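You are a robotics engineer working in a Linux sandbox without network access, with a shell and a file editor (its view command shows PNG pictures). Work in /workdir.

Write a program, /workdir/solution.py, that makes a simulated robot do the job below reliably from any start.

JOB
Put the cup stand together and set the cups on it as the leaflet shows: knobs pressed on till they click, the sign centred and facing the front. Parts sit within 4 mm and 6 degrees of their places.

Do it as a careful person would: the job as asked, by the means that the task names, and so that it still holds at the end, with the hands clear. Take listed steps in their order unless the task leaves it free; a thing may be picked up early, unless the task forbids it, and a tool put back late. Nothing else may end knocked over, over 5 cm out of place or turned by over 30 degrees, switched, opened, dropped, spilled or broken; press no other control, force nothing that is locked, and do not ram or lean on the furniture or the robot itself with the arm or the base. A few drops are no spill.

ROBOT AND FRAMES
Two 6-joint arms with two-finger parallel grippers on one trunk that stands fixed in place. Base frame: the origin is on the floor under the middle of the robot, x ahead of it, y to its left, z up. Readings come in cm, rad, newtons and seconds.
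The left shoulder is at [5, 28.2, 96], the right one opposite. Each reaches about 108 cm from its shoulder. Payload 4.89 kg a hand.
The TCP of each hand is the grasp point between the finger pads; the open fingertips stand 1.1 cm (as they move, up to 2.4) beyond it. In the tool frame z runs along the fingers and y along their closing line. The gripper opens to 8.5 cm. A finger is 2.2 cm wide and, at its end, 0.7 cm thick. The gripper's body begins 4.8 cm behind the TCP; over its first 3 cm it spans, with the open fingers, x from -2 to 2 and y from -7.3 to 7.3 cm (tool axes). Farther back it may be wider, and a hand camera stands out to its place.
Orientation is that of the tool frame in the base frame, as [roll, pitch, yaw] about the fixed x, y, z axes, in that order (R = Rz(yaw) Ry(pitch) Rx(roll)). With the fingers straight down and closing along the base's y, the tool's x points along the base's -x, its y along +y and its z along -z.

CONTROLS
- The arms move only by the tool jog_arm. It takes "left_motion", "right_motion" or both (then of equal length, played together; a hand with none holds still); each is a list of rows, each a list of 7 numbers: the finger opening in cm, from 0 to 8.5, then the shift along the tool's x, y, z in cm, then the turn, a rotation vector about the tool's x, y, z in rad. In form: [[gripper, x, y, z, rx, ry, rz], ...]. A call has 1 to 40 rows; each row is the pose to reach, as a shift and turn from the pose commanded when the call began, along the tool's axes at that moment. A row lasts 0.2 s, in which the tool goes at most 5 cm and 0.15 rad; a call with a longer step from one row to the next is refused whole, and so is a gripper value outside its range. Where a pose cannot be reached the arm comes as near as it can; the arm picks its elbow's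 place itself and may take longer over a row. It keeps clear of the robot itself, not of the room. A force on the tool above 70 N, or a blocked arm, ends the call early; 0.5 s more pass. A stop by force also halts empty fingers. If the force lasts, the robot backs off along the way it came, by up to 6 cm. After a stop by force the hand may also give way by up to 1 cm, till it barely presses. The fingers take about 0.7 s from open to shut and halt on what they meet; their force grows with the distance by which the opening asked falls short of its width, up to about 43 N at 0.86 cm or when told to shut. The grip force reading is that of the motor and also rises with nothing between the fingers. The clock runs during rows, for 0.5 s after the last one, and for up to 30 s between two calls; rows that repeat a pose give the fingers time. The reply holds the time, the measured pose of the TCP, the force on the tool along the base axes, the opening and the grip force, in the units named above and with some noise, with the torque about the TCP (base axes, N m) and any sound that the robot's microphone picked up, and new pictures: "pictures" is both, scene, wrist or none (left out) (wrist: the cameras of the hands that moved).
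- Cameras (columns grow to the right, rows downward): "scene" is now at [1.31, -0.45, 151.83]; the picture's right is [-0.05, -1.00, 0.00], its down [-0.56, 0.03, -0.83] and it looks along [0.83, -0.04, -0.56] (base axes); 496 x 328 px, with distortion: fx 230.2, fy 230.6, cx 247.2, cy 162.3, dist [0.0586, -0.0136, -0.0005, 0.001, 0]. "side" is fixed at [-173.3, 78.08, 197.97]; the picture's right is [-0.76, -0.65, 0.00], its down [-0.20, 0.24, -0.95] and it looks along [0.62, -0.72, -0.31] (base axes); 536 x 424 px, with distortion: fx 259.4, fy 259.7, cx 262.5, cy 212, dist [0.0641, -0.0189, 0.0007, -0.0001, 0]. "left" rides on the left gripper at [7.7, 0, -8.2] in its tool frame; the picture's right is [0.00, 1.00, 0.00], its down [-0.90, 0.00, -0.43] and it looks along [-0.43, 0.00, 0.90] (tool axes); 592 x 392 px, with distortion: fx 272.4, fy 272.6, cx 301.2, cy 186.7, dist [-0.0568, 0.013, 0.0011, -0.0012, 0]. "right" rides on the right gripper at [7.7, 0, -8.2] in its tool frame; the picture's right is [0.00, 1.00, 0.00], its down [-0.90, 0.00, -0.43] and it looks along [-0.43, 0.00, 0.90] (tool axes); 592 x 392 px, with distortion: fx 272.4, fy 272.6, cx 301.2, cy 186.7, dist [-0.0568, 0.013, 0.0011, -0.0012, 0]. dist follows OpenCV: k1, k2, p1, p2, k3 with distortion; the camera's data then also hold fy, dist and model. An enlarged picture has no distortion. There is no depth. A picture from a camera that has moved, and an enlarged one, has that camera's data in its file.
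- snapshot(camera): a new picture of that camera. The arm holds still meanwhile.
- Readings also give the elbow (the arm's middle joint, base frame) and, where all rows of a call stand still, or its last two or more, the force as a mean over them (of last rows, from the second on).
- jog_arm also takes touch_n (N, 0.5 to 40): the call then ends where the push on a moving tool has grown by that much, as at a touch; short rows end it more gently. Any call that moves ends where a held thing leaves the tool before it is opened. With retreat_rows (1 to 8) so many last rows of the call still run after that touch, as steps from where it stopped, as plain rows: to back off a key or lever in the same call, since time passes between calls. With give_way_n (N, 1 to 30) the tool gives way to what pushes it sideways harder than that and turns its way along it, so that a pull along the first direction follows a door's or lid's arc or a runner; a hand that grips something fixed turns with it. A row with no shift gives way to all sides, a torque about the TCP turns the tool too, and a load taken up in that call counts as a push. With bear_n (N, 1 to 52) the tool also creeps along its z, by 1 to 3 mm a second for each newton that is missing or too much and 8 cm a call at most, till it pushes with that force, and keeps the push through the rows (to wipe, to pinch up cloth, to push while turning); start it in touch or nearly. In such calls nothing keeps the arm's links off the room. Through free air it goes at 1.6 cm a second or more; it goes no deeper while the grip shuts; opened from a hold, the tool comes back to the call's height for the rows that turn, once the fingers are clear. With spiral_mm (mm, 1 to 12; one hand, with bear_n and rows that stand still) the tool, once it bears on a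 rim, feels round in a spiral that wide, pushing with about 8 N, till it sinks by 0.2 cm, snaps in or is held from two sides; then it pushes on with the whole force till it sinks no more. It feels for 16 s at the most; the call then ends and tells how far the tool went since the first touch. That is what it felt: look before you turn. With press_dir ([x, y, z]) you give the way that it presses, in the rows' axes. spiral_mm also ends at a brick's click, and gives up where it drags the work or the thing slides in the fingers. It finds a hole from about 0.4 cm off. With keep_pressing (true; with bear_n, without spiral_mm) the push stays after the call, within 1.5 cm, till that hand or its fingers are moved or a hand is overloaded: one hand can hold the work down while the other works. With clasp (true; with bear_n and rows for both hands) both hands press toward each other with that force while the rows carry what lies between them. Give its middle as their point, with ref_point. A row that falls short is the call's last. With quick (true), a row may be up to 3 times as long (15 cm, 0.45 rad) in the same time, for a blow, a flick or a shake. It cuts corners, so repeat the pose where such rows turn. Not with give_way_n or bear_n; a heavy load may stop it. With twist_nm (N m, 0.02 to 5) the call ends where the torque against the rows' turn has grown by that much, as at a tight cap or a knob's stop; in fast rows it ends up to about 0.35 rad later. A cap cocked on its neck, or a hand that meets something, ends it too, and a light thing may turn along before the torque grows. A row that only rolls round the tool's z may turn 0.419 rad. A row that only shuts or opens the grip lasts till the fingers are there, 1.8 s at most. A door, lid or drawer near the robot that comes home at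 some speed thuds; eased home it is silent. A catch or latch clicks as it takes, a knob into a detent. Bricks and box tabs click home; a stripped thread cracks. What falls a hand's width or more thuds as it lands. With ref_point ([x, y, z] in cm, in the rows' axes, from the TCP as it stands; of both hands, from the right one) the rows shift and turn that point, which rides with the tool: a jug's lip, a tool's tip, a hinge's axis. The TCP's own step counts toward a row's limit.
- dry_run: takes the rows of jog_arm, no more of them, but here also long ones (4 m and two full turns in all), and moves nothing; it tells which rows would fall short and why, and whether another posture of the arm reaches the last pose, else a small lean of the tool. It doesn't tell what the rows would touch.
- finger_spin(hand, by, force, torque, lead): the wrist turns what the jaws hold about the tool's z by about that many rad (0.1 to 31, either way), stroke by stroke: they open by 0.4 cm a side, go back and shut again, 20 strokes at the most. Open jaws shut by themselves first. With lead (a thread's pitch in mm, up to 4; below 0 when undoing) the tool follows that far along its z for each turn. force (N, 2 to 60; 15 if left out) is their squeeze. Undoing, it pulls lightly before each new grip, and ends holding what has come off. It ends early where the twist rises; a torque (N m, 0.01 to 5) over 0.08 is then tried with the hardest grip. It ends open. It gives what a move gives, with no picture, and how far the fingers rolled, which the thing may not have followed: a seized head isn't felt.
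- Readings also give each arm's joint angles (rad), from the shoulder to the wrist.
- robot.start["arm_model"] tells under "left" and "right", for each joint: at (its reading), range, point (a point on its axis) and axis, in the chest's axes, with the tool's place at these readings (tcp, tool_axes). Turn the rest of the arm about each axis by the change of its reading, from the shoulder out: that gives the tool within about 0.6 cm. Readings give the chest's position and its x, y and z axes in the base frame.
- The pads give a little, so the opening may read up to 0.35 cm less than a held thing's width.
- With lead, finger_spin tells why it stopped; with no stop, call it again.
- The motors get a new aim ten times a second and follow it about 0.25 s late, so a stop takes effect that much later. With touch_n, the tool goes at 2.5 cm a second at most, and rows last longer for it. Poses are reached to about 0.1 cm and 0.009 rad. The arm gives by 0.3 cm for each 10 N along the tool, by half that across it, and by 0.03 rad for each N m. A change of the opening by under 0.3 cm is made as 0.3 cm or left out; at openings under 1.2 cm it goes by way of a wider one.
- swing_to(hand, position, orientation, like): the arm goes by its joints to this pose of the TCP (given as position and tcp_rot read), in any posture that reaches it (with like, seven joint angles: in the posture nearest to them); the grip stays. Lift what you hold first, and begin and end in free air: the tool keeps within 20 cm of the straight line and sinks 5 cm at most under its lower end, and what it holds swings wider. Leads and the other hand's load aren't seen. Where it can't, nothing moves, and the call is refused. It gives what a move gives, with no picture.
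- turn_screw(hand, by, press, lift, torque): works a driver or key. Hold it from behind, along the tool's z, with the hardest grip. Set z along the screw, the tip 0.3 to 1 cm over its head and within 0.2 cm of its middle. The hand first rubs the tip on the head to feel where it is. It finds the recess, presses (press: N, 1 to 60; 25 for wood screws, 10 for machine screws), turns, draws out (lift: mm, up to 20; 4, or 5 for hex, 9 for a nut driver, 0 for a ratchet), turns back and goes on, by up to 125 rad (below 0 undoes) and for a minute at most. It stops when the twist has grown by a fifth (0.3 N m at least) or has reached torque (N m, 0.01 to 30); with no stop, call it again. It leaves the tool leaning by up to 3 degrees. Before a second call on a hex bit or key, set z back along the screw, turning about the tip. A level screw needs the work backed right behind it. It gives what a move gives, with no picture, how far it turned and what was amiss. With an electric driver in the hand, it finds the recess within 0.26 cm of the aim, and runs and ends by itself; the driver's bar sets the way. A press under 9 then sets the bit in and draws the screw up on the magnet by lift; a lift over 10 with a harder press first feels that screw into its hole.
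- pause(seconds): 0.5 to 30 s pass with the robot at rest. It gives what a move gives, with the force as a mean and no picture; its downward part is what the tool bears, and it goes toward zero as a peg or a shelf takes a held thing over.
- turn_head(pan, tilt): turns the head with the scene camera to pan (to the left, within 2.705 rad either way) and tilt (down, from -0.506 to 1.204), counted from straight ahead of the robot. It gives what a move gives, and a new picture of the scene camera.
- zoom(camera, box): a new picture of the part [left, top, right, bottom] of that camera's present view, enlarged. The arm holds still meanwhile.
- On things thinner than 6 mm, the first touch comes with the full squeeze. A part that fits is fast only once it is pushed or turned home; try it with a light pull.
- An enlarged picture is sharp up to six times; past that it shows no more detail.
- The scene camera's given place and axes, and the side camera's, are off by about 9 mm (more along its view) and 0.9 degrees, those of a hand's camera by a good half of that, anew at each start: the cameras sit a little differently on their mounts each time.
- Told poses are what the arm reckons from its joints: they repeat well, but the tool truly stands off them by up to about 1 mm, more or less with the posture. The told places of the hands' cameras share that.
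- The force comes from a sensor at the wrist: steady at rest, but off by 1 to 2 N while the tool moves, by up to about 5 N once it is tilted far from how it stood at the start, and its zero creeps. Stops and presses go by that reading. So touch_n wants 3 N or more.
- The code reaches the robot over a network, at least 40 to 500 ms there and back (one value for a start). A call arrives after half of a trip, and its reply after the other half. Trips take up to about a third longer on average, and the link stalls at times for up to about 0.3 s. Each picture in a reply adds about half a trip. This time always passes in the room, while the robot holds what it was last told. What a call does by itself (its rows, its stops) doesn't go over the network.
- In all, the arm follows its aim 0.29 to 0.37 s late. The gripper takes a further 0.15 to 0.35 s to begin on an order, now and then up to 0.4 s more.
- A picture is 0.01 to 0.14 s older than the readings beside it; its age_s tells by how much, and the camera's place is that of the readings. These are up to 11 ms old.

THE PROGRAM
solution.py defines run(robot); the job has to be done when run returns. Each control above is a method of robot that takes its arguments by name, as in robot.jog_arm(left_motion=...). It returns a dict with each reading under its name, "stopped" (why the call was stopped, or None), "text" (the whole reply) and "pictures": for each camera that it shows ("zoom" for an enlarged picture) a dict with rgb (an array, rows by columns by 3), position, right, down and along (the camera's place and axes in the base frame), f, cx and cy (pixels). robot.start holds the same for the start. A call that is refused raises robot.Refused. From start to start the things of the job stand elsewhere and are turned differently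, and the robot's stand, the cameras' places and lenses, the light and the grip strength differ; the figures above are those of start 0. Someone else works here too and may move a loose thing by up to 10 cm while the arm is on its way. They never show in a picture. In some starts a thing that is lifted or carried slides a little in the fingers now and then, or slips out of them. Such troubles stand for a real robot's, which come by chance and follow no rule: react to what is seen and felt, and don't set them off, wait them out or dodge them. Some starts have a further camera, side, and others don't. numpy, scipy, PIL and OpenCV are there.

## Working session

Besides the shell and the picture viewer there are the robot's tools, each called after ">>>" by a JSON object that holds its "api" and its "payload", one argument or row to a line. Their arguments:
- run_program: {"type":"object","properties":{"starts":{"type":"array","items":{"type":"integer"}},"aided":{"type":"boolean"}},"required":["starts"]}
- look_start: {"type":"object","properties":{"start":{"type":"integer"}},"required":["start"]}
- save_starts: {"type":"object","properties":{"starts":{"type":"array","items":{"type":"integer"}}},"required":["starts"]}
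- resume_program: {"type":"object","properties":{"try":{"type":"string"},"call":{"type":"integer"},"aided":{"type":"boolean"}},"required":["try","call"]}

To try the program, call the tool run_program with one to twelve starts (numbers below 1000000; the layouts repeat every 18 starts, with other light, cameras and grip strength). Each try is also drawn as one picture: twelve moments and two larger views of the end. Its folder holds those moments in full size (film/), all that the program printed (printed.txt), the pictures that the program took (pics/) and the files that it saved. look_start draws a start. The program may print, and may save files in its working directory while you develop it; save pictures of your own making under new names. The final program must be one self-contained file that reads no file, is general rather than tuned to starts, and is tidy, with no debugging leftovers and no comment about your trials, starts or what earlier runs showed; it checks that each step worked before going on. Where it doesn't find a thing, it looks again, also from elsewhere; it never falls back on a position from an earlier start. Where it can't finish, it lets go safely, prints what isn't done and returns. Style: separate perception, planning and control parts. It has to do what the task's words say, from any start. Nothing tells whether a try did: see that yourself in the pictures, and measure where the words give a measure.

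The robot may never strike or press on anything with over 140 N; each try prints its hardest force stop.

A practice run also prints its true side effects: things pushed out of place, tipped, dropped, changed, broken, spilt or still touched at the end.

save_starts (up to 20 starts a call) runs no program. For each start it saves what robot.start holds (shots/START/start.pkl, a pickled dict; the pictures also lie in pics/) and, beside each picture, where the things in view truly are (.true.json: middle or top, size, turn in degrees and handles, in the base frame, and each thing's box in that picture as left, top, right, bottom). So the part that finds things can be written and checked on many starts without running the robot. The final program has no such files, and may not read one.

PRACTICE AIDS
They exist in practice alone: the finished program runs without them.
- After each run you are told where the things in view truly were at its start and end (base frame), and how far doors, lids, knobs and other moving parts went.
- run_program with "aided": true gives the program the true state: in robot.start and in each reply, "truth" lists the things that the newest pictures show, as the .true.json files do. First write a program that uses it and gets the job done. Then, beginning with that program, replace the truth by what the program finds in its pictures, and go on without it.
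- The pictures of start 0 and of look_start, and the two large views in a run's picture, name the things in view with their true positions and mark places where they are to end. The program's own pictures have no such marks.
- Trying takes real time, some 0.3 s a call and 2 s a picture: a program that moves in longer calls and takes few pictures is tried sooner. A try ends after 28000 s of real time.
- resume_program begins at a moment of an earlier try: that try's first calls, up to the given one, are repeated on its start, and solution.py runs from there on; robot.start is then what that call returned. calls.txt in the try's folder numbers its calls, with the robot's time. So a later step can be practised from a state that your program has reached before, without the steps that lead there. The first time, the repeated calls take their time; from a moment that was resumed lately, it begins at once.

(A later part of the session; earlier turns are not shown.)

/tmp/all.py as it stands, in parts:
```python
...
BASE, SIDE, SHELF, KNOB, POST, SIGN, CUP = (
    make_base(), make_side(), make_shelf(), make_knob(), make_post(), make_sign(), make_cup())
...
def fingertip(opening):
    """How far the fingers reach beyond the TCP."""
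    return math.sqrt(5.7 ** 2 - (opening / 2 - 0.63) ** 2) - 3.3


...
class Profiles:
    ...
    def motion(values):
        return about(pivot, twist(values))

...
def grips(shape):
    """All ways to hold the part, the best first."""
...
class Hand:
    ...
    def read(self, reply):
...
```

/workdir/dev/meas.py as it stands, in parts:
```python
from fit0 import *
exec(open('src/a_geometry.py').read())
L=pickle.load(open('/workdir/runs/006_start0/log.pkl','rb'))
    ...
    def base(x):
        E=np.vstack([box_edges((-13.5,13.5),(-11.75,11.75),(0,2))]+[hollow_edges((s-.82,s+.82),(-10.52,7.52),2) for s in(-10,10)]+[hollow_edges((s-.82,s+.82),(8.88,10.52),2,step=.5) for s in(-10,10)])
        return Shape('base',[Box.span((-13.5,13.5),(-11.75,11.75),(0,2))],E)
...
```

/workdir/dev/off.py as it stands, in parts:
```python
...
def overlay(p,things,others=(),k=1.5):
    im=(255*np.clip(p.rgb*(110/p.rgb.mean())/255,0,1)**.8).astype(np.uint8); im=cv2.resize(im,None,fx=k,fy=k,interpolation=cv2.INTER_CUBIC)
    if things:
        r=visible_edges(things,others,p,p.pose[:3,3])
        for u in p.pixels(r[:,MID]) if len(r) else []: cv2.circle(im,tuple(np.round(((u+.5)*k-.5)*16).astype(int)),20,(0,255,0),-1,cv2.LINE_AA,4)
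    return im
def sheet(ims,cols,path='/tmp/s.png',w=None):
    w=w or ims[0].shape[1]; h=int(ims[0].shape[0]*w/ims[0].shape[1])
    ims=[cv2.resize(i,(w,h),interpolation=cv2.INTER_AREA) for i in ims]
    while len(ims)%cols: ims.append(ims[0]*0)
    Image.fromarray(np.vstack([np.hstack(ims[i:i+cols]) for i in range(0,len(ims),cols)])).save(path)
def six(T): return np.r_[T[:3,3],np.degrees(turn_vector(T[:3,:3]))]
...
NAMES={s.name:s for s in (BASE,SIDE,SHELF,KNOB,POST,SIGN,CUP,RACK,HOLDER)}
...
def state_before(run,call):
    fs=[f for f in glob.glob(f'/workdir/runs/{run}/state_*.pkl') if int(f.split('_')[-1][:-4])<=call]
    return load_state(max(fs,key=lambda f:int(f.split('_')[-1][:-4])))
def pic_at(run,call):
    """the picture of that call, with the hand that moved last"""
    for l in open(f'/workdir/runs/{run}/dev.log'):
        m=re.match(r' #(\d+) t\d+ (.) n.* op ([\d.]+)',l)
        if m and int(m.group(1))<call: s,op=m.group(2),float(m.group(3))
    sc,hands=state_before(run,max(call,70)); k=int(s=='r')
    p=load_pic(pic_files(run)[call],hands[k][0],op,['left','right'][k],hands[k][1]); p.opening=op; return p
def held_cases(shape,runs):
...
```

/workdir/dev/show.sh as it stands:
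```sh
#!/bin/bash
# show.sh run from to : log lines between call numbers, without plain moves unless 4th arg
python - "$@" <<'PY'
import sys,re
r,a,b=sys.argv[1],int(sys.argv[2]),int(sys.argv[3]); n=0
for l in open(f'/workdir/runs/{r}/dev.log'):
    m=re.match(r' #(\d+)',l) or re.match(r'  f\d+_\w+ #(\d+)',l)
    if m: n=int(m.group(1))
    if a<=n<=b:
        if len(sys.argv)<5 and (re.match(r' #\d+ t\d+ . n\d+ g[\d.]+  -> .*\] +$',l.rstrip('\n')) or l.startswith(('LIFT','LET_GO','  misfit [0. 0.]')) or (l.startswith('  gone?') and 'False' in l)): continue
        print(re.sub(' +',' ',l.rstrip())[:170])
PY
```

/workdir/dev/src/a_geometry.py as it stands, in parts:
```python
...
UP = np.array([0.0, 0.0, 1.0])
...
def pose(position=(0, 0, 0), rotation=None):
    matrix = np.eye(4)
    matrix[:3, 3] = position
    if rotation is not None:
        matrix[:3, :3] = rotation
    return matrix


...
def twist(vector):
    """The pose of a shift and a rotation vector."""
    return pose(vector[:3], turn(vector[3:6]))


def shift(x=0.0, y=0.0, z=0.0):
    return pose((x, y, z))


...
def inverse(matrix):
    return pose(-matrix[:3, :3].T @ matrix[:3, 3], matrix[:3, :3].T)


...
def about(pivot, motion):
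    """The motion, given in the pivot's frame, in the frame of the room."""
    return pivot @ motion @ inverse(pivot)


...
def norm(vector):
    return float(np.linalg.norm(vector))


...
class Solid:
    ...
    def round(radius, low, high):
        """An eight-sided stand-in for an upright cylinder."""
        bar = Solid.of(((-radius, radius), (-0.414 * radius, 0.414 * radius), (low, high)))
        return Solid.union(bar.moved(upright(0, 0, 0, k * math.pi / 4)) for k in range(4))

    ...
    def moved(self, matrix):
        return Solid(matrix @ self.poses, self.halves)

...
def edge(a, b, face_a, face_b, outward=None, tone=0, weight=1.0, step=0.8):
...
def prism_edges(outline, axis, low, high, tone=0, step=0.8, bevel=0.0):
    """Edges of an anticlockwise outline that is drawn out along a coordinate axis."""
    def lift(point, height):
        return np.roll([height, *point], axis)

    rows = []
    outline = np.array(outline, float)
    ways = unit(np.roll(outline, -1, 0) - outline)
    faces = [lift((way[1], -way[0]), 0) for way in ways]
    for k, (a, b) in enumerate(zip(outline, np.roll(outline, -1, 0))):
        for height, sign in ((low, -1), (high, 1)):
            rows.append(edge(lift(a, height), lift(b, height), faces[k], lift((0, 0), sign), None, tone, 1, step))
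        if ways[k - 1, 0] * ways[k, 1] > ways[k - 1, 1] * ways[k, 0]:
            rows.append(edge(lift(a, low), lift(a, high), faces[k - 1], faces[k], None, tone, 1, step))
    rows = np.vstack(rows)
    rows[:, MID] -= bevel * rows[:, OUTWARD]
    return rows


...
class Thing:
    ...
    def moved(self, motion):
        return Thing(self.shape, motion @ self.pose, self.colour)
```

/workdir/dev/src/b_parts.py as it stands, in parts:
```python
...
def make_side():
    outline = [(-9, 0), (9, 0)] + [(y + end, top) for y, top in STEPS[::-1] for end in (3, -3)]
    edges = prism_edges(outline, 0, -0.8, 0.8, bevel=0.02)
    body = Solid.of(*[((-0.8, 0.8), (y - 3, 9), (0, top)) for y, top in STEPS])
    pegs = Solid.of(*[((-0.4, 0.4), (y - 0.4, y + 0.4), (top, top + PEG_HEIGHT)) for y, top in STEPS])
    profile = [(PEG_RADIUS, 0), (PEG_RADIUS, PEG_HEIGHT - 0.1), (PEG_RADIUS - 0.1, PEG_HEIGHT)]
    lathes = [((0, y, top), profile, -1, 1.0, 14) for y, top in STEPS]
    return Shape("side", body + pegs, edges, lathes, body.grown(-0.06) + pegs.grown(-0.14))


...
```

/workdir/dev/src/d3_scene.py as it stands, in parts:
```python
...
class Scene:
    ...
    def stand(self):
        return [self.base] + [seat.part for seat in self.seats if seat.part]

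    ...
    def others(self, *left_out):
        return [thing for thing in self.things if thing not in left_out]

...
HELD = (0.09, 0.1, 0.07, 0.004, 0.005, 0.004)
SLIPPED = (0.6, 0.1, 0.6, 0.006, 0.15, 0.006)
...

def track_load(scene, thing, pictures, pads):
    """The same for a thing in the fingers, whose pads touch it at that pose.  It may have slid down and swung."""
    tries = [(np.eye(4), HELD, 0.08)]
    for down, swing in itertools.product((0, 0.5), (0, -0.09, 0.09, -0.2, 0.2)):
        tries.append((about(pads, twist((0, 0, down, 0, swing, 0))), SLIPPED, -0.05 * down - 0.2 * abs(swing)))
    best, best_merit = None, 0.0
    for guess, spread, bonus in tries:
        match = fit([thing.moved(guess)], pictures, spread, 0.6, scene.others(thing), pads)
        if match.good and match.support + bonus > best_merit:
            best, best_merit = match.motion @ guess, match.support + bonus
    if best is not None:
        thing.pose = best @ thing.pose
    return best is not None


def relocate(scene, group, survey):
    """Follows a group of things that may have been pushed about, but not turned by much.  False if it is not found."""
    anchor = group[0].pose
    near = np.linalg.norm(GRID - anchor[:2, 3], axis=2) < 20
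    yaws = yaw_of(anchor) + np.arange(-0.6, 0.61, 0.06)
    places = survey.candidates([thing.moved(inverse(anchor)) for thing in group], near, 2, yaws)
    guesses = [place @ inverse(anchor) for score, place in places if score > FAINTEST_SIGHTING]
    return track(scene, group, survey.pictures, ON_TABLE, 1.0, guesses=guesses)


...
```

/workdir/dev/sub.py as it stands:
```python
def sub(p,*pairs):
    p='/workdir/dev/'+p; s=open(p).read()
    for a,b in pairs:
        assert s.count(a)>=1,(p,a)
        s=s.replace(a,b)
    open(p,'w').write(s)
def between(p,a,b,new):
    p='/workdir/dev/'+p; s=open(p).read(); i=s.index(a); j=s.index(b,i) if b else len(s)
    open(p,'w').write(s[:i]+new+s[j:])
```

```bash
cd /workdir/dev; cp -r src /tmp/src_pre20; cat > /tmp/e1.py <<'E'
exec(open('/workdir/dev/sub.py').read())
sub('src/a_geometry.py',('''            rows.append(edge(lift(a, low), lift(a, high), faces[k - 1], faces[k], None, tone, 1, step))
''','''            weight = 2.5 if axis == 0 else 1
            rows.append(edge(lift(a, low), lift(a, high), faces[k - 1], faces[k], None, tone, weight, step))
'''))
between('src/d3_scene.py','def track_load(','def relocate(','''def slips(shape):
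    """The ways in which the part may have moved between the pads, each with its spread and its unlikelihood.

    The hand's camera sees the sign edge on, so it cannot tell how that one has slipped.
    """
    turns = [(0, swing) for swing in (0, -0.09, 0.09, -0.2, 0.2)] + [(-0.12, 0), (0.12, 0)] * (shape is CUP)
    spread = np.maximum(SLIPPED, (0, 0, 0, 0.1 * (shape is CUP), 0, 0))
    ways = [((0, 0, down, cant, swing, 0), spread, 0.08 + 0.05 * down + 0.2 * math.hypot(cant, swing))
            for down in (0, 0.4, 0.8) for cant, swing in turns]
    return [((0,) * 6, HELD, 0.0)] + ways * (shape is not SIGN)


def track_load(scene, thing, pictures, pads):
    """Corrects the pose of a thing in the fingers, whose pads touch it at that pose.  False if it is not found."""
    best, best_merit = None, 0.0
    for slip, spread, doubt in slips(thing.shape):
        guess = about(pads, twist(slip))
        match = fit([thing.moved(guess)], pictures, spread, 0.6, scene.others(thing), pads)
        if match.good and match.support - doubt > best_merit:
            best, best_merit = match.motion @ guess, match.support - doubt
    if best is not None:
        thing.pose = best @ thing.pose
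    return best is not None


''')
E
python /tmp/e1.py; cat > /tmp/h1.py <<'E'
exec(open('/workdir/dev/off.py').read())
shape=NAMES[sys.argv[1]]; runs=[r.split('/')[-1] for r in sorted(glob.glob('/workdir/runs/'+sys.argv[2]+'*')) if glob.glob(r+'/state*')]
_f=fit; L=[]
def fit(*a,**k):
    m=_f(*a,**k); L.append((m,a[0][0].pose)); return m
ims=[]
for run,call,name,g,tilt in held_cases(shape,runs):
    p=pic_at(run,call); sc,_=state_before(run,call); sc.things=[t for t in sc.things if t in sc.stand()]
    cands=[h for h in grips(shape) if norm(h.pose[:3,3]-g.pose[:3,3])<.02 and abs(h.pose[2,2]-g.pose[2,2])<.01]
    g=max(cands,key=lambda h:((p.tool@inverse(h.pose))[2,2].round(2), abs((inverse(sc.base.pose)@p.tool@inverse(h.pose))[0,0]) if shape is not SIDE else (inverse(sc.base.pose)@p.tool@inverse(h.pose))[0,0]))
    t=Thing(shape,p.tool@inverse(g.pose),name.split()[0] if shape is CUP else ''); pads=p.tool@shift(z=fingertip(p.opening)-.6); b=t.pose.copy(); L.clear()
    ok=track_load(sc,t,[p],pads); d=six(inverse(pads)@t.pose@inverse(b)@pads)
    best=max(L,key=lambda e:e[0].support); d2=six(inverse(pads)@best[0].motion@best[1]@inverse(b)@pads)
    if len(sys.argv)<4 or np.abs(d[:3]).max()>.15 or np.abs(d[3:]).max()>.7 or L[0][0].support<.8:
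        print(run[-3:],call,p.opening,f'held {L[0][0].support:.2f}/{L[0][0].weakest:.2f}',d,f'best {best[0].support:.2f}/{best[0].weakest:.2f}',d2[[2,3,4]],flush=True)
        ims.append(overlay(p,[t],sc.others(t)))
sheet(ims[:24],6,w=330)
E
python /tmp/h1.py post 018
```

```text
113 364 1.6 held 1.00/0.99 [ 0.02 -0.    0.01  0.02  0.06 -0.  ] best 1.00/0.99 [0.01 0.02 0.06]
113 383 1.6 held 1.00/1.00 [ 0.08  0.01  0.02 -0.02 -0.01  0.  ] best 1.00/1.00 [ 0.02 -0.02 -0.01]
115 338 1.6 held 0.98/0.94 [ 0.   -0.13 -0.   -0.09  0.07  0.02] best 0.98/0.94 [-0.   -0.09  0.07]
115 367 1.6 held 1.00/1.00 [-0.01 -0.13 -0.03 -0.08  0.1   0.  ] best 1.00/1.00 [-0.03 -0.08  0.1 ]
116 342 1.6 held 1.00/1.00 [-0.01  0.02 -0.01 -0.1   0.07  0.03] best 1.00/1.00 [-0.01 -0.1   0.07]
116 361 1.6 held 0.97/0.94 [ 0.05 -0.    0.03  0.05 -0.07  0.  ] best 0.98/0.97 [ 0.02  0.06 -0.38]
117 489 1.6 held 0.76/0.27 [ 0.05  0.01  0.28 -0.01 -0.26 -0.  ] best 0.95/0.84 [ 0.28 -0.01 -0.26]
119 396 1.6 held 1.00/0.99 [-0.05 -0.06 -0.02 -0.04  0.02  0.01] best 1.00/0.99 [-0.02 -0.04  0.02]
119 425 1.6 held 0.98/0.96 [-0.02 -0.05 -0.01 -0.05 -0.02 -0.  ] best 0.98/0.97 [-0.11 -0.12 -0.67]
120 283 1.6 held 0.98/0.94 [ 0.03  0.01 -0.01 -0.03  0.09  0.01] best 0.98/0.94 [-0.01 -0.03  0.09]
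120 302 1.6 held 1.00/1.00 [ 0.05  0.01  0.03 -0.03  0.04  0.  ] best 1.00/1.00 [ 0.03 -0.03  0.04]
123 336 1.6 held 1.00/1.00 [ 0.02  0.04 -0.01 -0.02  0.07  0.01] best 1.00/1.00 [-0.44 -0.02 -0.18]
123 355 1.6 held 1.00/1.00 [ 0.07  0.03  0.04 -0.02 -0.02  0.  ] best 1.00/1.00 [ 0.04 -0.02 -0.02]
125 337 1.61 held 1.00/1.00 [-0.01  0.01 -0.01 -0.13  0.06  0.04] best 1.00/1.00 [-0.01 -0.13  0.06]
125 356 1.61 held 0.69/0.20 [ 0.09 -0.01  1.26  0.12 -0.22 -0.01] best 0.99/0.98 [ 1.26  0.12 -0.22]
126 253 1.6 held 0.95/0.87 [-0.01  0.04  0.01  0.1   0.02 -0.04] best 0.99/0.98 [0.18 0.16 1.05]
126 273 1.6 held 0.93/0.83 [ 0.02 -0.01  0.03 -0.02  0.01  0.01] best 0.93/0.83 [ 0.23 -0.06  1.88]
127 346 1.61 held 1.00/1.00 [ 0.06 -0.   -0.   -0.    0.01  0.  ] best 1.00/1.00 [-0.   -0.    0.01]
127 365 1.61 held 1.00/1.00 [ 0.02 -0.01 -0.    0.01  0.    0.  ] best 1.00/1.00 [-0.    0.01  0.  ]
128 352 1.59 held 0.98/0.94 [ 0.03 -0.01  0.02 -0.01  0.04  0.  ] best 0.98/0.94 [ 0.09 -0.01  0.81]
128 371 1.59 held 1.00/1.00 [ 0.05 -0.02  0.03  0.    0.03  0.  ] best 1.00/1.00 [-0.48  0.    0.97]
```

View /tmp/s.png

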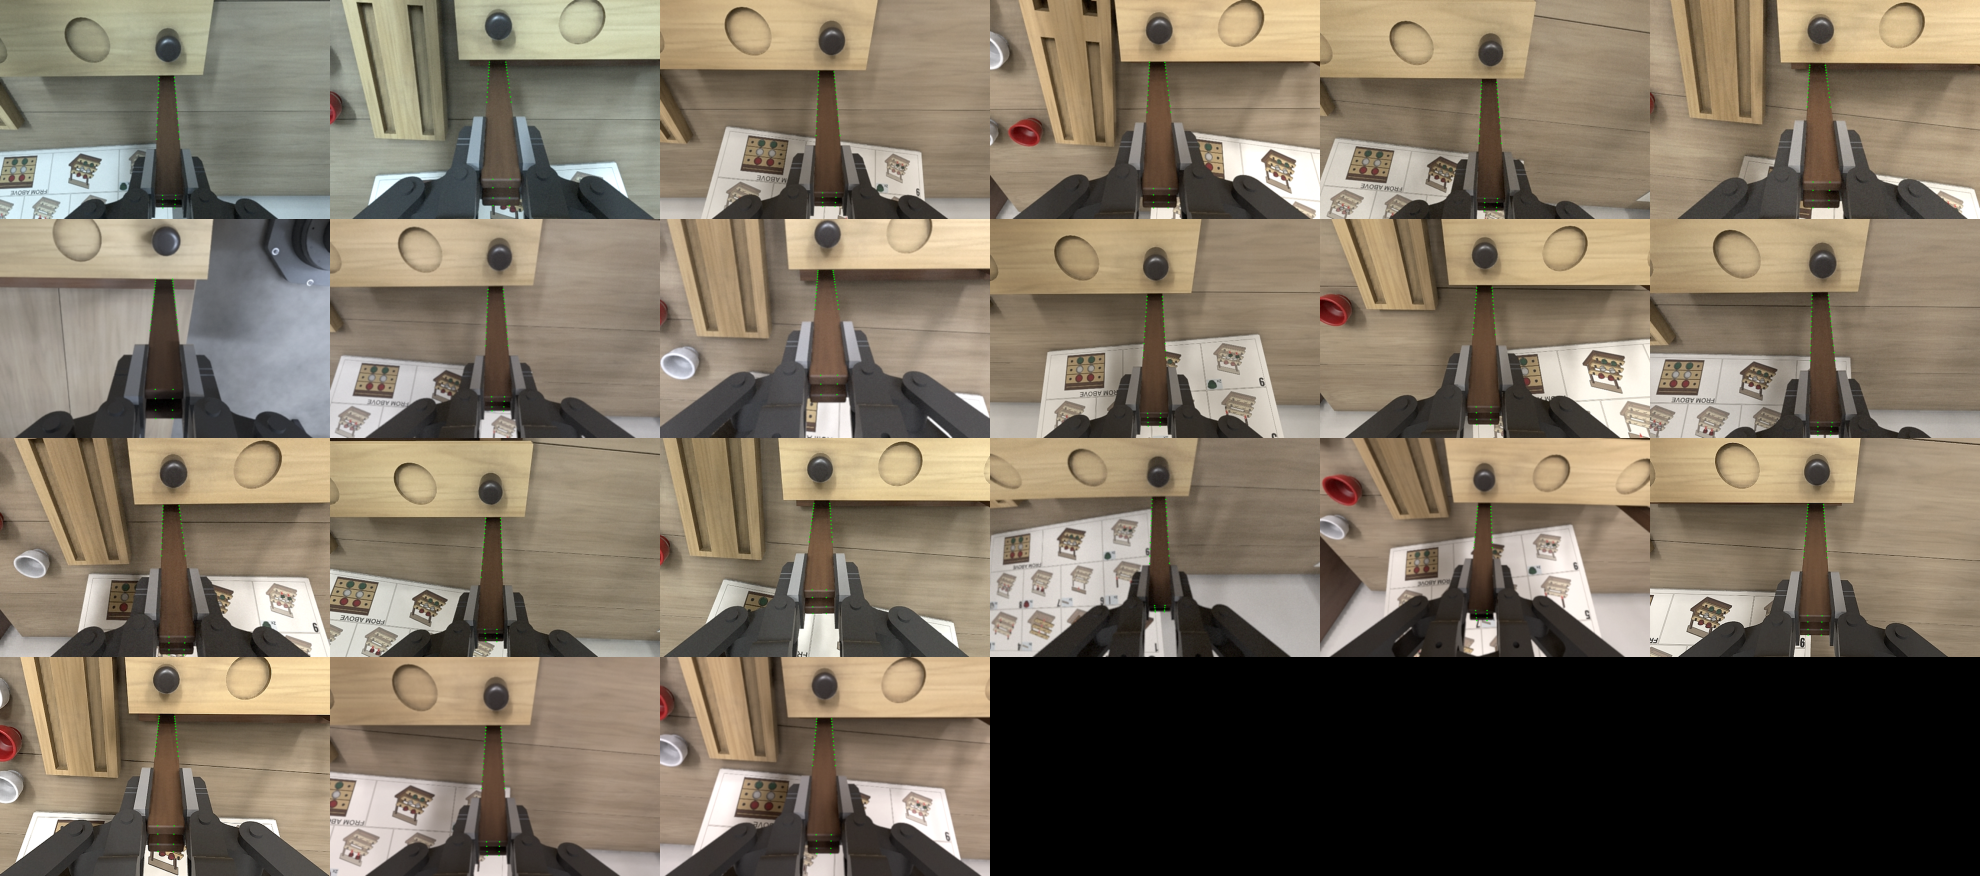

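```bash
cd /workdir/dev; cat > /tmp/h2.py <<'E'
exec(open('/workdir/dev/off.py').read())
run='018_start117'; (_,call,name,g,tilt),=held_cases(POST,[run])
p=pic_at(run,call); sc,_=state_before(run,call); sc.things=[t for t in sc.things if t in sc.stand()]
t=Thing(POST,p.tool@inverse(g.pose)); pads=p.tool@shift(z=fingertip(p.opening)-.6); ims=[]
for d in (0,.3,.6,.9,1.2,1.5):
    G=about(pads,shift(z=d)); m=fit([t.moved(G)],[p],SLIPPED,.6,sc.others(t),pads); print(d,f'{m.support:.2f} {m.weakest:.2f}',six(inverse(pads)@m.motion@G@pads))
    ims.append(overlay(p,[t.moved(G)],sc.others(t),4)[900:1500,900:1500])
sheet(ims,6,w=320)
E
python /tmp/h2.py
```

```text
0 0.95 0.84 [ 0.05  0.01  0.28 -0.01 -0.26 -0.  ]
0.3 0.95 0.84 [ 0.05  0.01  0.29 -0.01 -0.21 -0.  ]
0.6 0.95 0.84 [ 0.04  0.01  0.3  -0.01 -0.16 -0.  ]
0.9 0.92 0.74 [ 0.12  0.01  0.55 -0.01 -0.99 -0.  ]
1.2 0.85 0.55 [ 0.06  0.01  1.36 -0.   -0.32 -0.  ]
1.5 0.85 0.55 [ 0.04  0.01  1.38 -0.   -0.12 -0.  ]
```

View /tmp/s.png

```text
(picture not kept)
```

```bash
cd /workdir/dev; diff -rq src /tmp/src_pre20; (python /tmp/h1.py side 018 x > /tmp/o1; cp /tmp/s.png /tmp/s_side.png) & (sed 's#w=330)#path="/tmp/s_cup.png",w=330)#' /tmp/h1.py > /tmp/h1c.py; python /tmp/h1c.py cup 018 x > /tmp/o2); wait; cat /tmp/o1; echo; cat /tmp/o2
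```

```text
Files src/a_geometry.py and /tmp/src_pre20/a_geometry.py differ
Files src/d3_scene.py and /tmp/src_pre20/d3_scene.py differ
113 187 1.6 held 0.81/0.49 [ 0.03 -0.01 -0.09 -0.03 -1.68  0.05] best 0.90/0.63 [-0.13 -0.03 -2.07]
115 149 1.6 held 0.88/0.59 [-0.02 -0.18  0.02 -0.07  0.01  0.09] best 0.88/0.73 [ 0.04 -0.14 -0.01]
115 167 1.6 held 0.90/0.76 [ 0.03 -0.17 -0.   -0.09  0.    0.1 ] best 0.91/0.76 [-0.01 -0.19 -0.36]
117 162 1.6 held 0.74/0.43 [ 0.05  0.01  0.01 -0.08 -0.05  0.04] best 0.78/0.53 [-0.34 -0.12 -3.77]
117 180 1.6 held 0.71/0.28 [ 0.02  0.01 -0.01  0.02 -2.08 -0.1 ] best 0.82/0.57 [-0.    0.02 -2.06]
117 216 1.6 held 0.76/0.42 [-0.03  0.01  0.02 -0.08 -0.1   0.03] best 0.82/0.47 [-0.1  -0.06 -1.89]
119 223 1.6 held 0.89/0.68 [-0.1  -0.07  0.05 -0.16 -1.19  0.03] best 1.00/1.00 [ 0.05 -0.16 -1.19]
123 149 1.6 held 0.79/0.73 [ 0.06  0.03  0.02  0.06 -0.06 -0.05] best 0.79/0.73 [ 0.02  0.06 -0.06]
123 166 1.6 held 0.78/0.66 [ 0.01  0.03  0.03  0.02  0.01 -0.07] best 0.84/0.76 [ 0.06  0.02 -0.44]

113 458 4.84 held 1.00/1.00 [ 0.13  0.02  0.16 -0.04  0.04 -0.  ] best 1.00/1.00 [ 0.16 -0.04  0.04]
115 596 4.83 held 0.71/0.55 [ 0.07 -0.22 -0.11  4.36 -1.06 -0.02] best 1.00/1.00 [-0.11  4.36 -1.06]
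120 400 4.96 held 0.26/0.19 [ 0.28  0.01  0.42 -0.26  0.09 -0.01] best 1.00/1.00 [ 0.42 -0.26  0.09]
127 494 4.97 held 1.00/1.00 [ 0.17 -0.    0.01 -0.01 -0.08  0.  ] best 1.00/1.00 [ 0.01 -0.01 -0.08]
```

```bash
cd /workdir/dev; ./show.sh 018_start113 187 194 | cut -c1-140; ./show.sh 018_start117 180 190| cut -c1-140; cat > /tmp/h2.py <<'E'
exec(open('/workdir/dev/off.py').read())
ims=[]
for run,c in (('018_start113',187),('018_start117',180),('018_start123',149)):
    (_,call,name,g,tilt),=[x for x in held_cases(SIDE,[run]) if x[1]==c]
    p=pic_at(run,call); sc,_=state_before(run,call); sc.things=[t for t in sc.things if t in sc.stand()]
    cands=[h for h in grips(SIDE) if norm(h.pose[:3,3]-g.pose[:3,3])<.02 and abs(h.pose[2,2]-g.pose[2,2])<.01]
    g=max(cands,key=lambda h:((p.tool@inverse(h.pose))[2,2].round(2), (inverse(sc.base.pose)@p.tool@inverse(h.pose))[0,0]))
    t=Thing(SIDE,p.tool@inverse(g.pose)); pads=p.tool@shift(z=fingertip(p.opening)-.6)
    for k in range(2):
        o=overlay(p,[t],sc.others(t),2.4); w=o.shape[1]; ims.append(o[:800,w//2-160:w//2+200]); track_load(sc,t,[p],pads)
sheet(ims,6,w=330)
E
python /tmp/h2.py
```

```text
 f048_heldside #187 sup 0.90/0.59 n 51 d [ 0.05 -0.01 -0.11 0.03 -1.77 -0.01] OK
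 f049_base #187 sup 0.96/0.89 n 70 d [ 0.04 -0.08 0. 0. 0. 0.07] OK
INSERT side [10. -1.5 1.2]
 #189 t532 r n3 g0.0 {'touch_n': 10.0} -> [ 80.87 -22.59 84.42] op 1.6 F [0.5, -0.1, -1.9]
 #190 t535 r n13 g0.0 {'touch_n': 5.0} -> [ 81.01 -22.53 83.47] op 1.6 F [-0.5, 0.6, -1.0] stopped in row 10 (right hand): TOUCH
 #191 t537 r n5 g0.0 {'bear_n': 12} -> [ 80.87 -22.55 83.28] op 1.6 F [-4.7, -0.2, 9.9]
 f050_heldside #192 sup 0.84/0.43 n 51 d [-0.03 0.02 0.01 -0.05 -0.04 0.04] OK
 SEATED side right True 4 [-0. -0.02 0.05] toolx [-0. -0.99 -0.12] bias [0. 0.]
SITS_WELL side [10. -1.5 1.2]
 f046_heldside #180 sup 0.83/0.51 n 49 d [ 0.03 -0.03 -0.08 0.03 -2.36 -0.1 ] OK
 f047_base #180 sup 0.66/0.38 n 70 d [ 0.11 -0.12 0. 0. 0. 0.12] OK
 f048_heldside #182 sup 0.85/0.65 n 49 d [-0.01 -0.01 -0. 0.01 -0.02 -0.02] OK
 f049_base #182 sup 0.67/0.43 n 71 d [ 0.09 -0.01 0. 0. 0. 0.1 ] OK
INSERT side [10. -1.5 1.2]
 #184 t436 r n3 g0.0 {'touch_n': 10.0} -> [85.09 -2.18 84.49] op 1.6 F [-1.1, -0.5, -0.1]
 #185 t438 r n13 g0.0 {'touch_n': 5.0} -> [85.11 -2.21 84.37] op 1.6 F [-1.2, -0.8, 0.9] stopped in row 5 (right hand): TOUCH
 #186 t445 r n2 g0.0 {'bear_n': 10, 'spiral_mm': 3} -> [84.8 -2.36 83.59] op 1.6 F [-1.0, 0.0, 2.1] stopped in row 2 (right hand): it sank a
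 #187 t447 r n5 g0.0 {'bear_n': 12} -> [84.82 -2.36 83.59] op 1.6 F [-2.1, -0.5, 11.3]
 f050_heldside #188 sup 0.84/0.51 n 49 d [ 0.02 -0. -0.01 -0.02 0.02 0.02] OK
 SEATED side right True 5 [-0.34 -0.21 0.28] toolx [-0. -0.99 -0.11] bias [0. 0.]
SITS_WELL side [10. -1.5 1.2]
```

View /tmp/s.png

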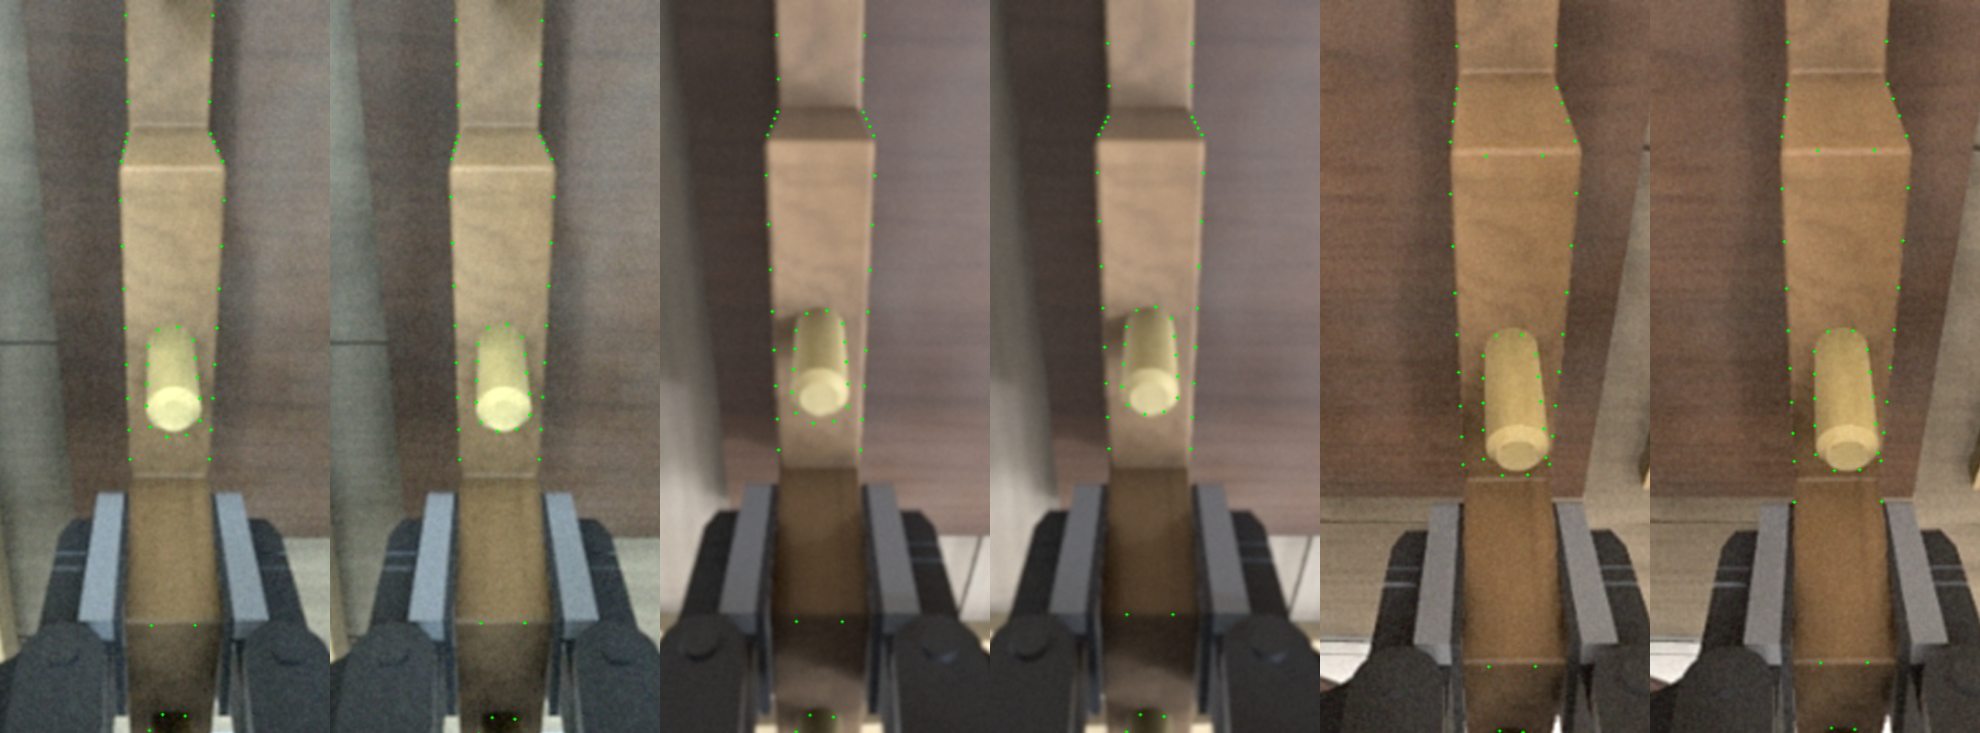

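```bash
cd /workdir/dev; cat > /tmp/e1.py <<'E'
exec(open('/workdir/dev/sub.py').read())
sub('src/a_geometry.py',('''            weight = 2.5 if axis == 0 else 1
            rows.append(edge(lift(a, low), lift(a, high), faces[k - 1], faces[k], None, tone, weight, step))
''','''            rows.append(edge(lift(a, low), lift(a, high), faces[k - 1], faces[k], None, tone, 1, step))
'''))
sub('src/b_parts.py',('''    edges = prism_edges(outline, 0, -0.8, 0.8, bevel=0.02)
''','''    treads = [edge((-0.7, y + end, top), (0.7, y + end, top), UP, UP, (0, end, 0), step=0.3)
              for y, top in STEPS for end in (-2.98, 2.98)]
    edges = np.vstack([prism_edges(outline, 0, -0.8, 0.8, bevel=0.02), *treads])
'''))
E
python /tmp/e1.py; python /tmp/h1.py side 018 | cut -c1-130;  python /tmp/h2.py
```

```text
113 170 1.6 held 0.85/0.75 [ 0.01  0.    0.04  0.05 -0.06 -0.04] best 0.86/0.79 [ 0.06  0.08 -0.02]
113 187 1.6 held 0.87/0.75 [ 0.02 -0.    0.02 -0.01 -0.19  0.03] best 0.91/0.79 [-0.05 -0.02 -0.96]
115 149 1.6 held 0.90/0.75 [-0.03 -0.18  0.02 -0.08 -0.12  0.1 ] best 0.90/0.75 [ 0.02 -0.08 -0.12]
115 167 1.6 held 0.87/0.75 [ 0.03 -0.17 -0.01 -0.1   0.1   0.1 ] best 0.93/0.81 [-0.05 -0.15  0.4 ]
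116 152 1.6 held 0.87/0.83 [ 0.06  0.01  0.04 -0.04 -0.07 -0.02] best 0.87/0.83 [ 0.04 -0.04 -0.07]
116 170 1.6 held 0.95/0.92 [ 0.05  0.02  0.08 -0.08 -0.18  0.16] best 0.95/0.92 [ 0.08 -0.1  -0.27]
117 162 1.6 held 0.76/0.64 [ 0.07  0.01  0.   -0.08 -0.08  0.04] best 0.80/0.55 [-0.07 -0.1  -2.39]
117 180 1.6 held 0.76/0.49 [ 0.01  0.    0.06 -0.03 -0.12 -0.03] best 0.86/0.76 [ 0.03  0.04 -2.19]
117 216 1.6 held 0.74/0.48 [-0.02  0.01  0.02 -0.08 -0.1   0.03] best 0.83/0.67 [-0.12 -0.04 -2.61]
119 128 1.6 held 0.88/0.68 [-0.03 -0.07 -0.01 -0.09 -0.09  0.02] best 0.93/0.79 [-0.14 -0.15 -0.71]
119 163 1.6 held 0.90/0.75 [ 0.06 -0.01 -0.05  0.09  0.04 -0.12] best 0.90/0.77 [0.13 0.1  0.14]
119 183 1.6 held 0.95/0.92 [-0.11 -0.06 -0.04 -0.09  0.05  0.04] best 1.00/1.00 [-0.04 -0.17 -1.57]
119 223 1.6 held 0.82/0.70 [-0.1  -0.08 -0.09 -0.17 -1.26  0.04] best 1.00/1.00 [ 0.04 -0.15 -1.4 ]
120 88 1.6 held 0.90/0.86 [ 0.02  0.    0.02 -0.01 -0.13  0.01] best 0.91/0.86 [ 0.05 -0.02  0.04]
120 108 1.6 held 0.82/0.73 [ 0.05 -0.    0.01  0.05 -0.03 -0.05] best 0.91/0.78 [0.24 0.07 0.74]
123 149 1.6 held 0.84/0.74 [ 0.07  0.03  0.02  0.06 -0.11 -0.05] best 0.84/0.74 [0.03 0.11 0.08]
123 166 1.6 held 0.85/0.78 [ 0.06  0.02  0.01  0.01  0.08 -0.05] best 0.88/0.80 [ 0.07  0.04 -0.47]
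125 147 1.61 held 0.91/0.81 [-0.03 -0.02  0.03  0.   -0.12 -0.06] best 0.91/0.81 [ 0.03  0.   -0.12]
125 165 1.61 held 0.93/0.82 [ 0.02 -0.02 -0.06 -0.07  0.1   0.03] best 0.93/0.82 [-0.06 -0.07  0.1 ]
126 59 1.6 held 0.93/0.81 [-0.06 -0.03 -0.03  0.   -0.1  -0.01] best 0.93/0.81 [-0.03  0.   -0.1 ]
126 77 1.6 held 0.85/0.71 [-0.03 -0.03 -0.04  0.03  0.02 -0.07] best 0.90/0.77 [-0.14  0.06 -2.85]
127 155 1.61 held 0.94/0.81 [ 0.05 -0.01  0.05 -0.    0.03  0.01] best 0.94/0.81 [ 0.07 -0.    0.18]
127 172 1.61 held 0.93/0.88 [ 0.07 -0.01  0.02 -0.07 -0.04  0.07] best 0.94/0.92 [-0.02 -0.11 -0.34]
128 125 1.59 held 0.87/0.77 [ 0.05 -0.03  0.05  0.01 -0.23 -0.03] best 0.90/0.80 [-0.09  0.01 -2.68]
128 142 1.59 held 0.87/0.74 [ 0.07 -0.02  0.02 -0.01 -0.15 -0.01] best 0.91/0.79 [-0.08 -0.03 -1.23]
128 182 1.59 held 0.86/0.73 [ 0.03 -0.02 -0.2  -0.17 -1.61  0.2 ] best 0.95/0.84 [-0.19 -0.17 -1.56]
```

View /tmp/s.png

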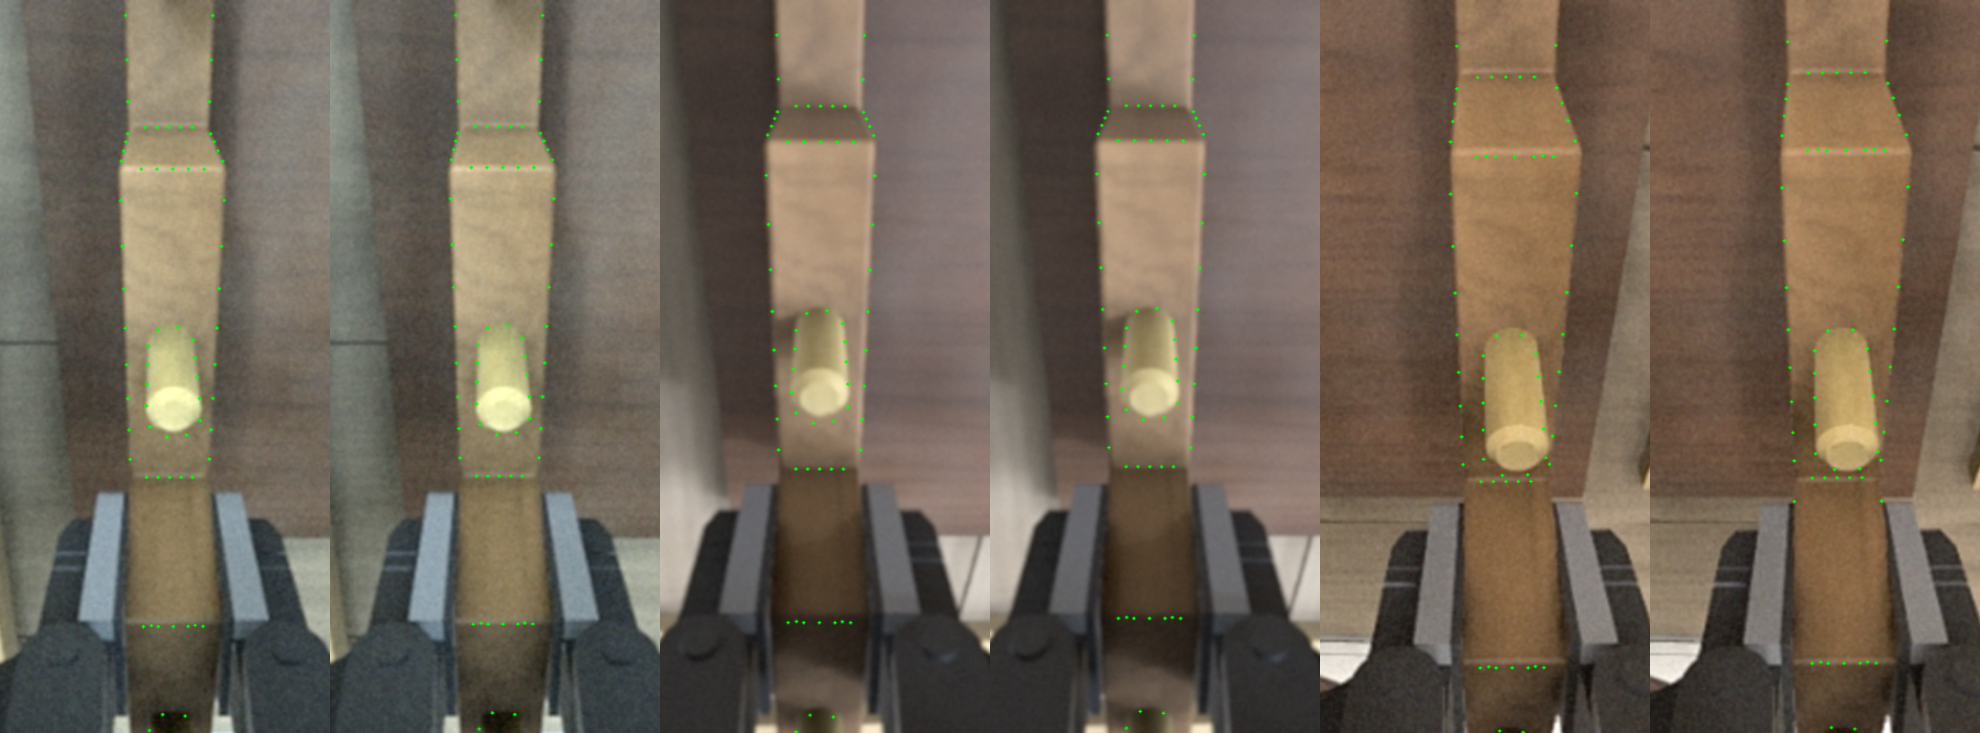

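```bash
cd /workdir/dev; cat > /tmp/h3.py <<'E'
exec(open('/workdir/dev/off.py').read())
runs=[r.split('/')[-1] for r in sorted(glob.glob('/workdir/runs/018*')) if glob.glob(r+'/state*')]
C=[]
for run,call,name,g,tilt in held_cases(SIDE,runs)[::2]:
    p=pic_at(run,call); sc,_=state_before(run,call); sc.things=[t for t in sc.things if t in sc.stand()]
    cands=[h for h in grips(SIDE) if norm(h.pose[:3,3]-g.pose[:3,3])<.02 and abs(h.pose[2,2]-g.pose[2,2])<.01]
    g=max(cands,key=lambda h:((p.tool@inverse(h.pose))[2,2].round(2), (inverse(sc.base.pose)@p.tool@inverse(h.pose))[0,0]))
    C.append((p,Thing(SIDE,p.tool@inverse(g.pose)),p.tool@shift(z=fingertip(p.opening)-.6),sc))
for r1,h1,r2 in [(.4,2.1,.3),(.4,2.0,.25),(.4,1.9,.22),(.4,1.8,.22),(.4,1.7,.22),(.38,2.0,.22),(.38,1.9,.22),(.38,1.8,.22),(.38,1.7,.22),(.36,1.9,.22),(.38,1.9,.16)]:
    SIDE.lathes=[((0,y,top),[(r1,0),(r1,h1),(r2,2.2)],-1,1.,14) for y,top in STEPS]; o=[]
    for p,t,pads,sc in C:
        m=fit([t],[p],HELD,.6,sc.others(t),pads); m2=fit([t],[p],SLIPPED,.6,sc.others(t),pads); o.append((m.support,m2.support,six(inverse(pads)@m2.motion@pads)[4]))
    o=np.array(o); print(r1,h1,r2,o.mean(0).round(3),'swing sd',o[:,2].std().round(2),flush=True)
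E
python /tmp/h3.py
```

```text
0.4 2.1 0.3 [ 0.85  0.86 -0.46] swing sd 0.74
0.4 2.0 0.25 [ 0.87  0.88 -0.35] swing sd 0.77
0.4 1.9 0.22 [ 0.88  0.87 -0.09] swing sd 0.73
0.4 1.8 0.22 [0.88 0.87 0.07] swing sd 0.79
0.4 1.7 0.22 [0.87 0.86 0.08] swing sd 0.8
0.38 2.0 0.22 [ 0.88  0.88 -0.35] swing sd 0.74
0.38 1.9 0.22 [ 0.87  0.88 -0.19] swing sd 0.73
0.38 1.8 0.22 [ 0.86  0.86 -0.09] swing sd 0.8
0.38 1.7 0.22 [ 0.85  0.85 -0.09] swing sd 0.8
0.36 1.9 0.22 [ 0.86  0.85 -0.21] swing sd 0.85
0.38 1.9 0.16 [ 0.87  0.87 -0.2 ] swing sd 0.72
```

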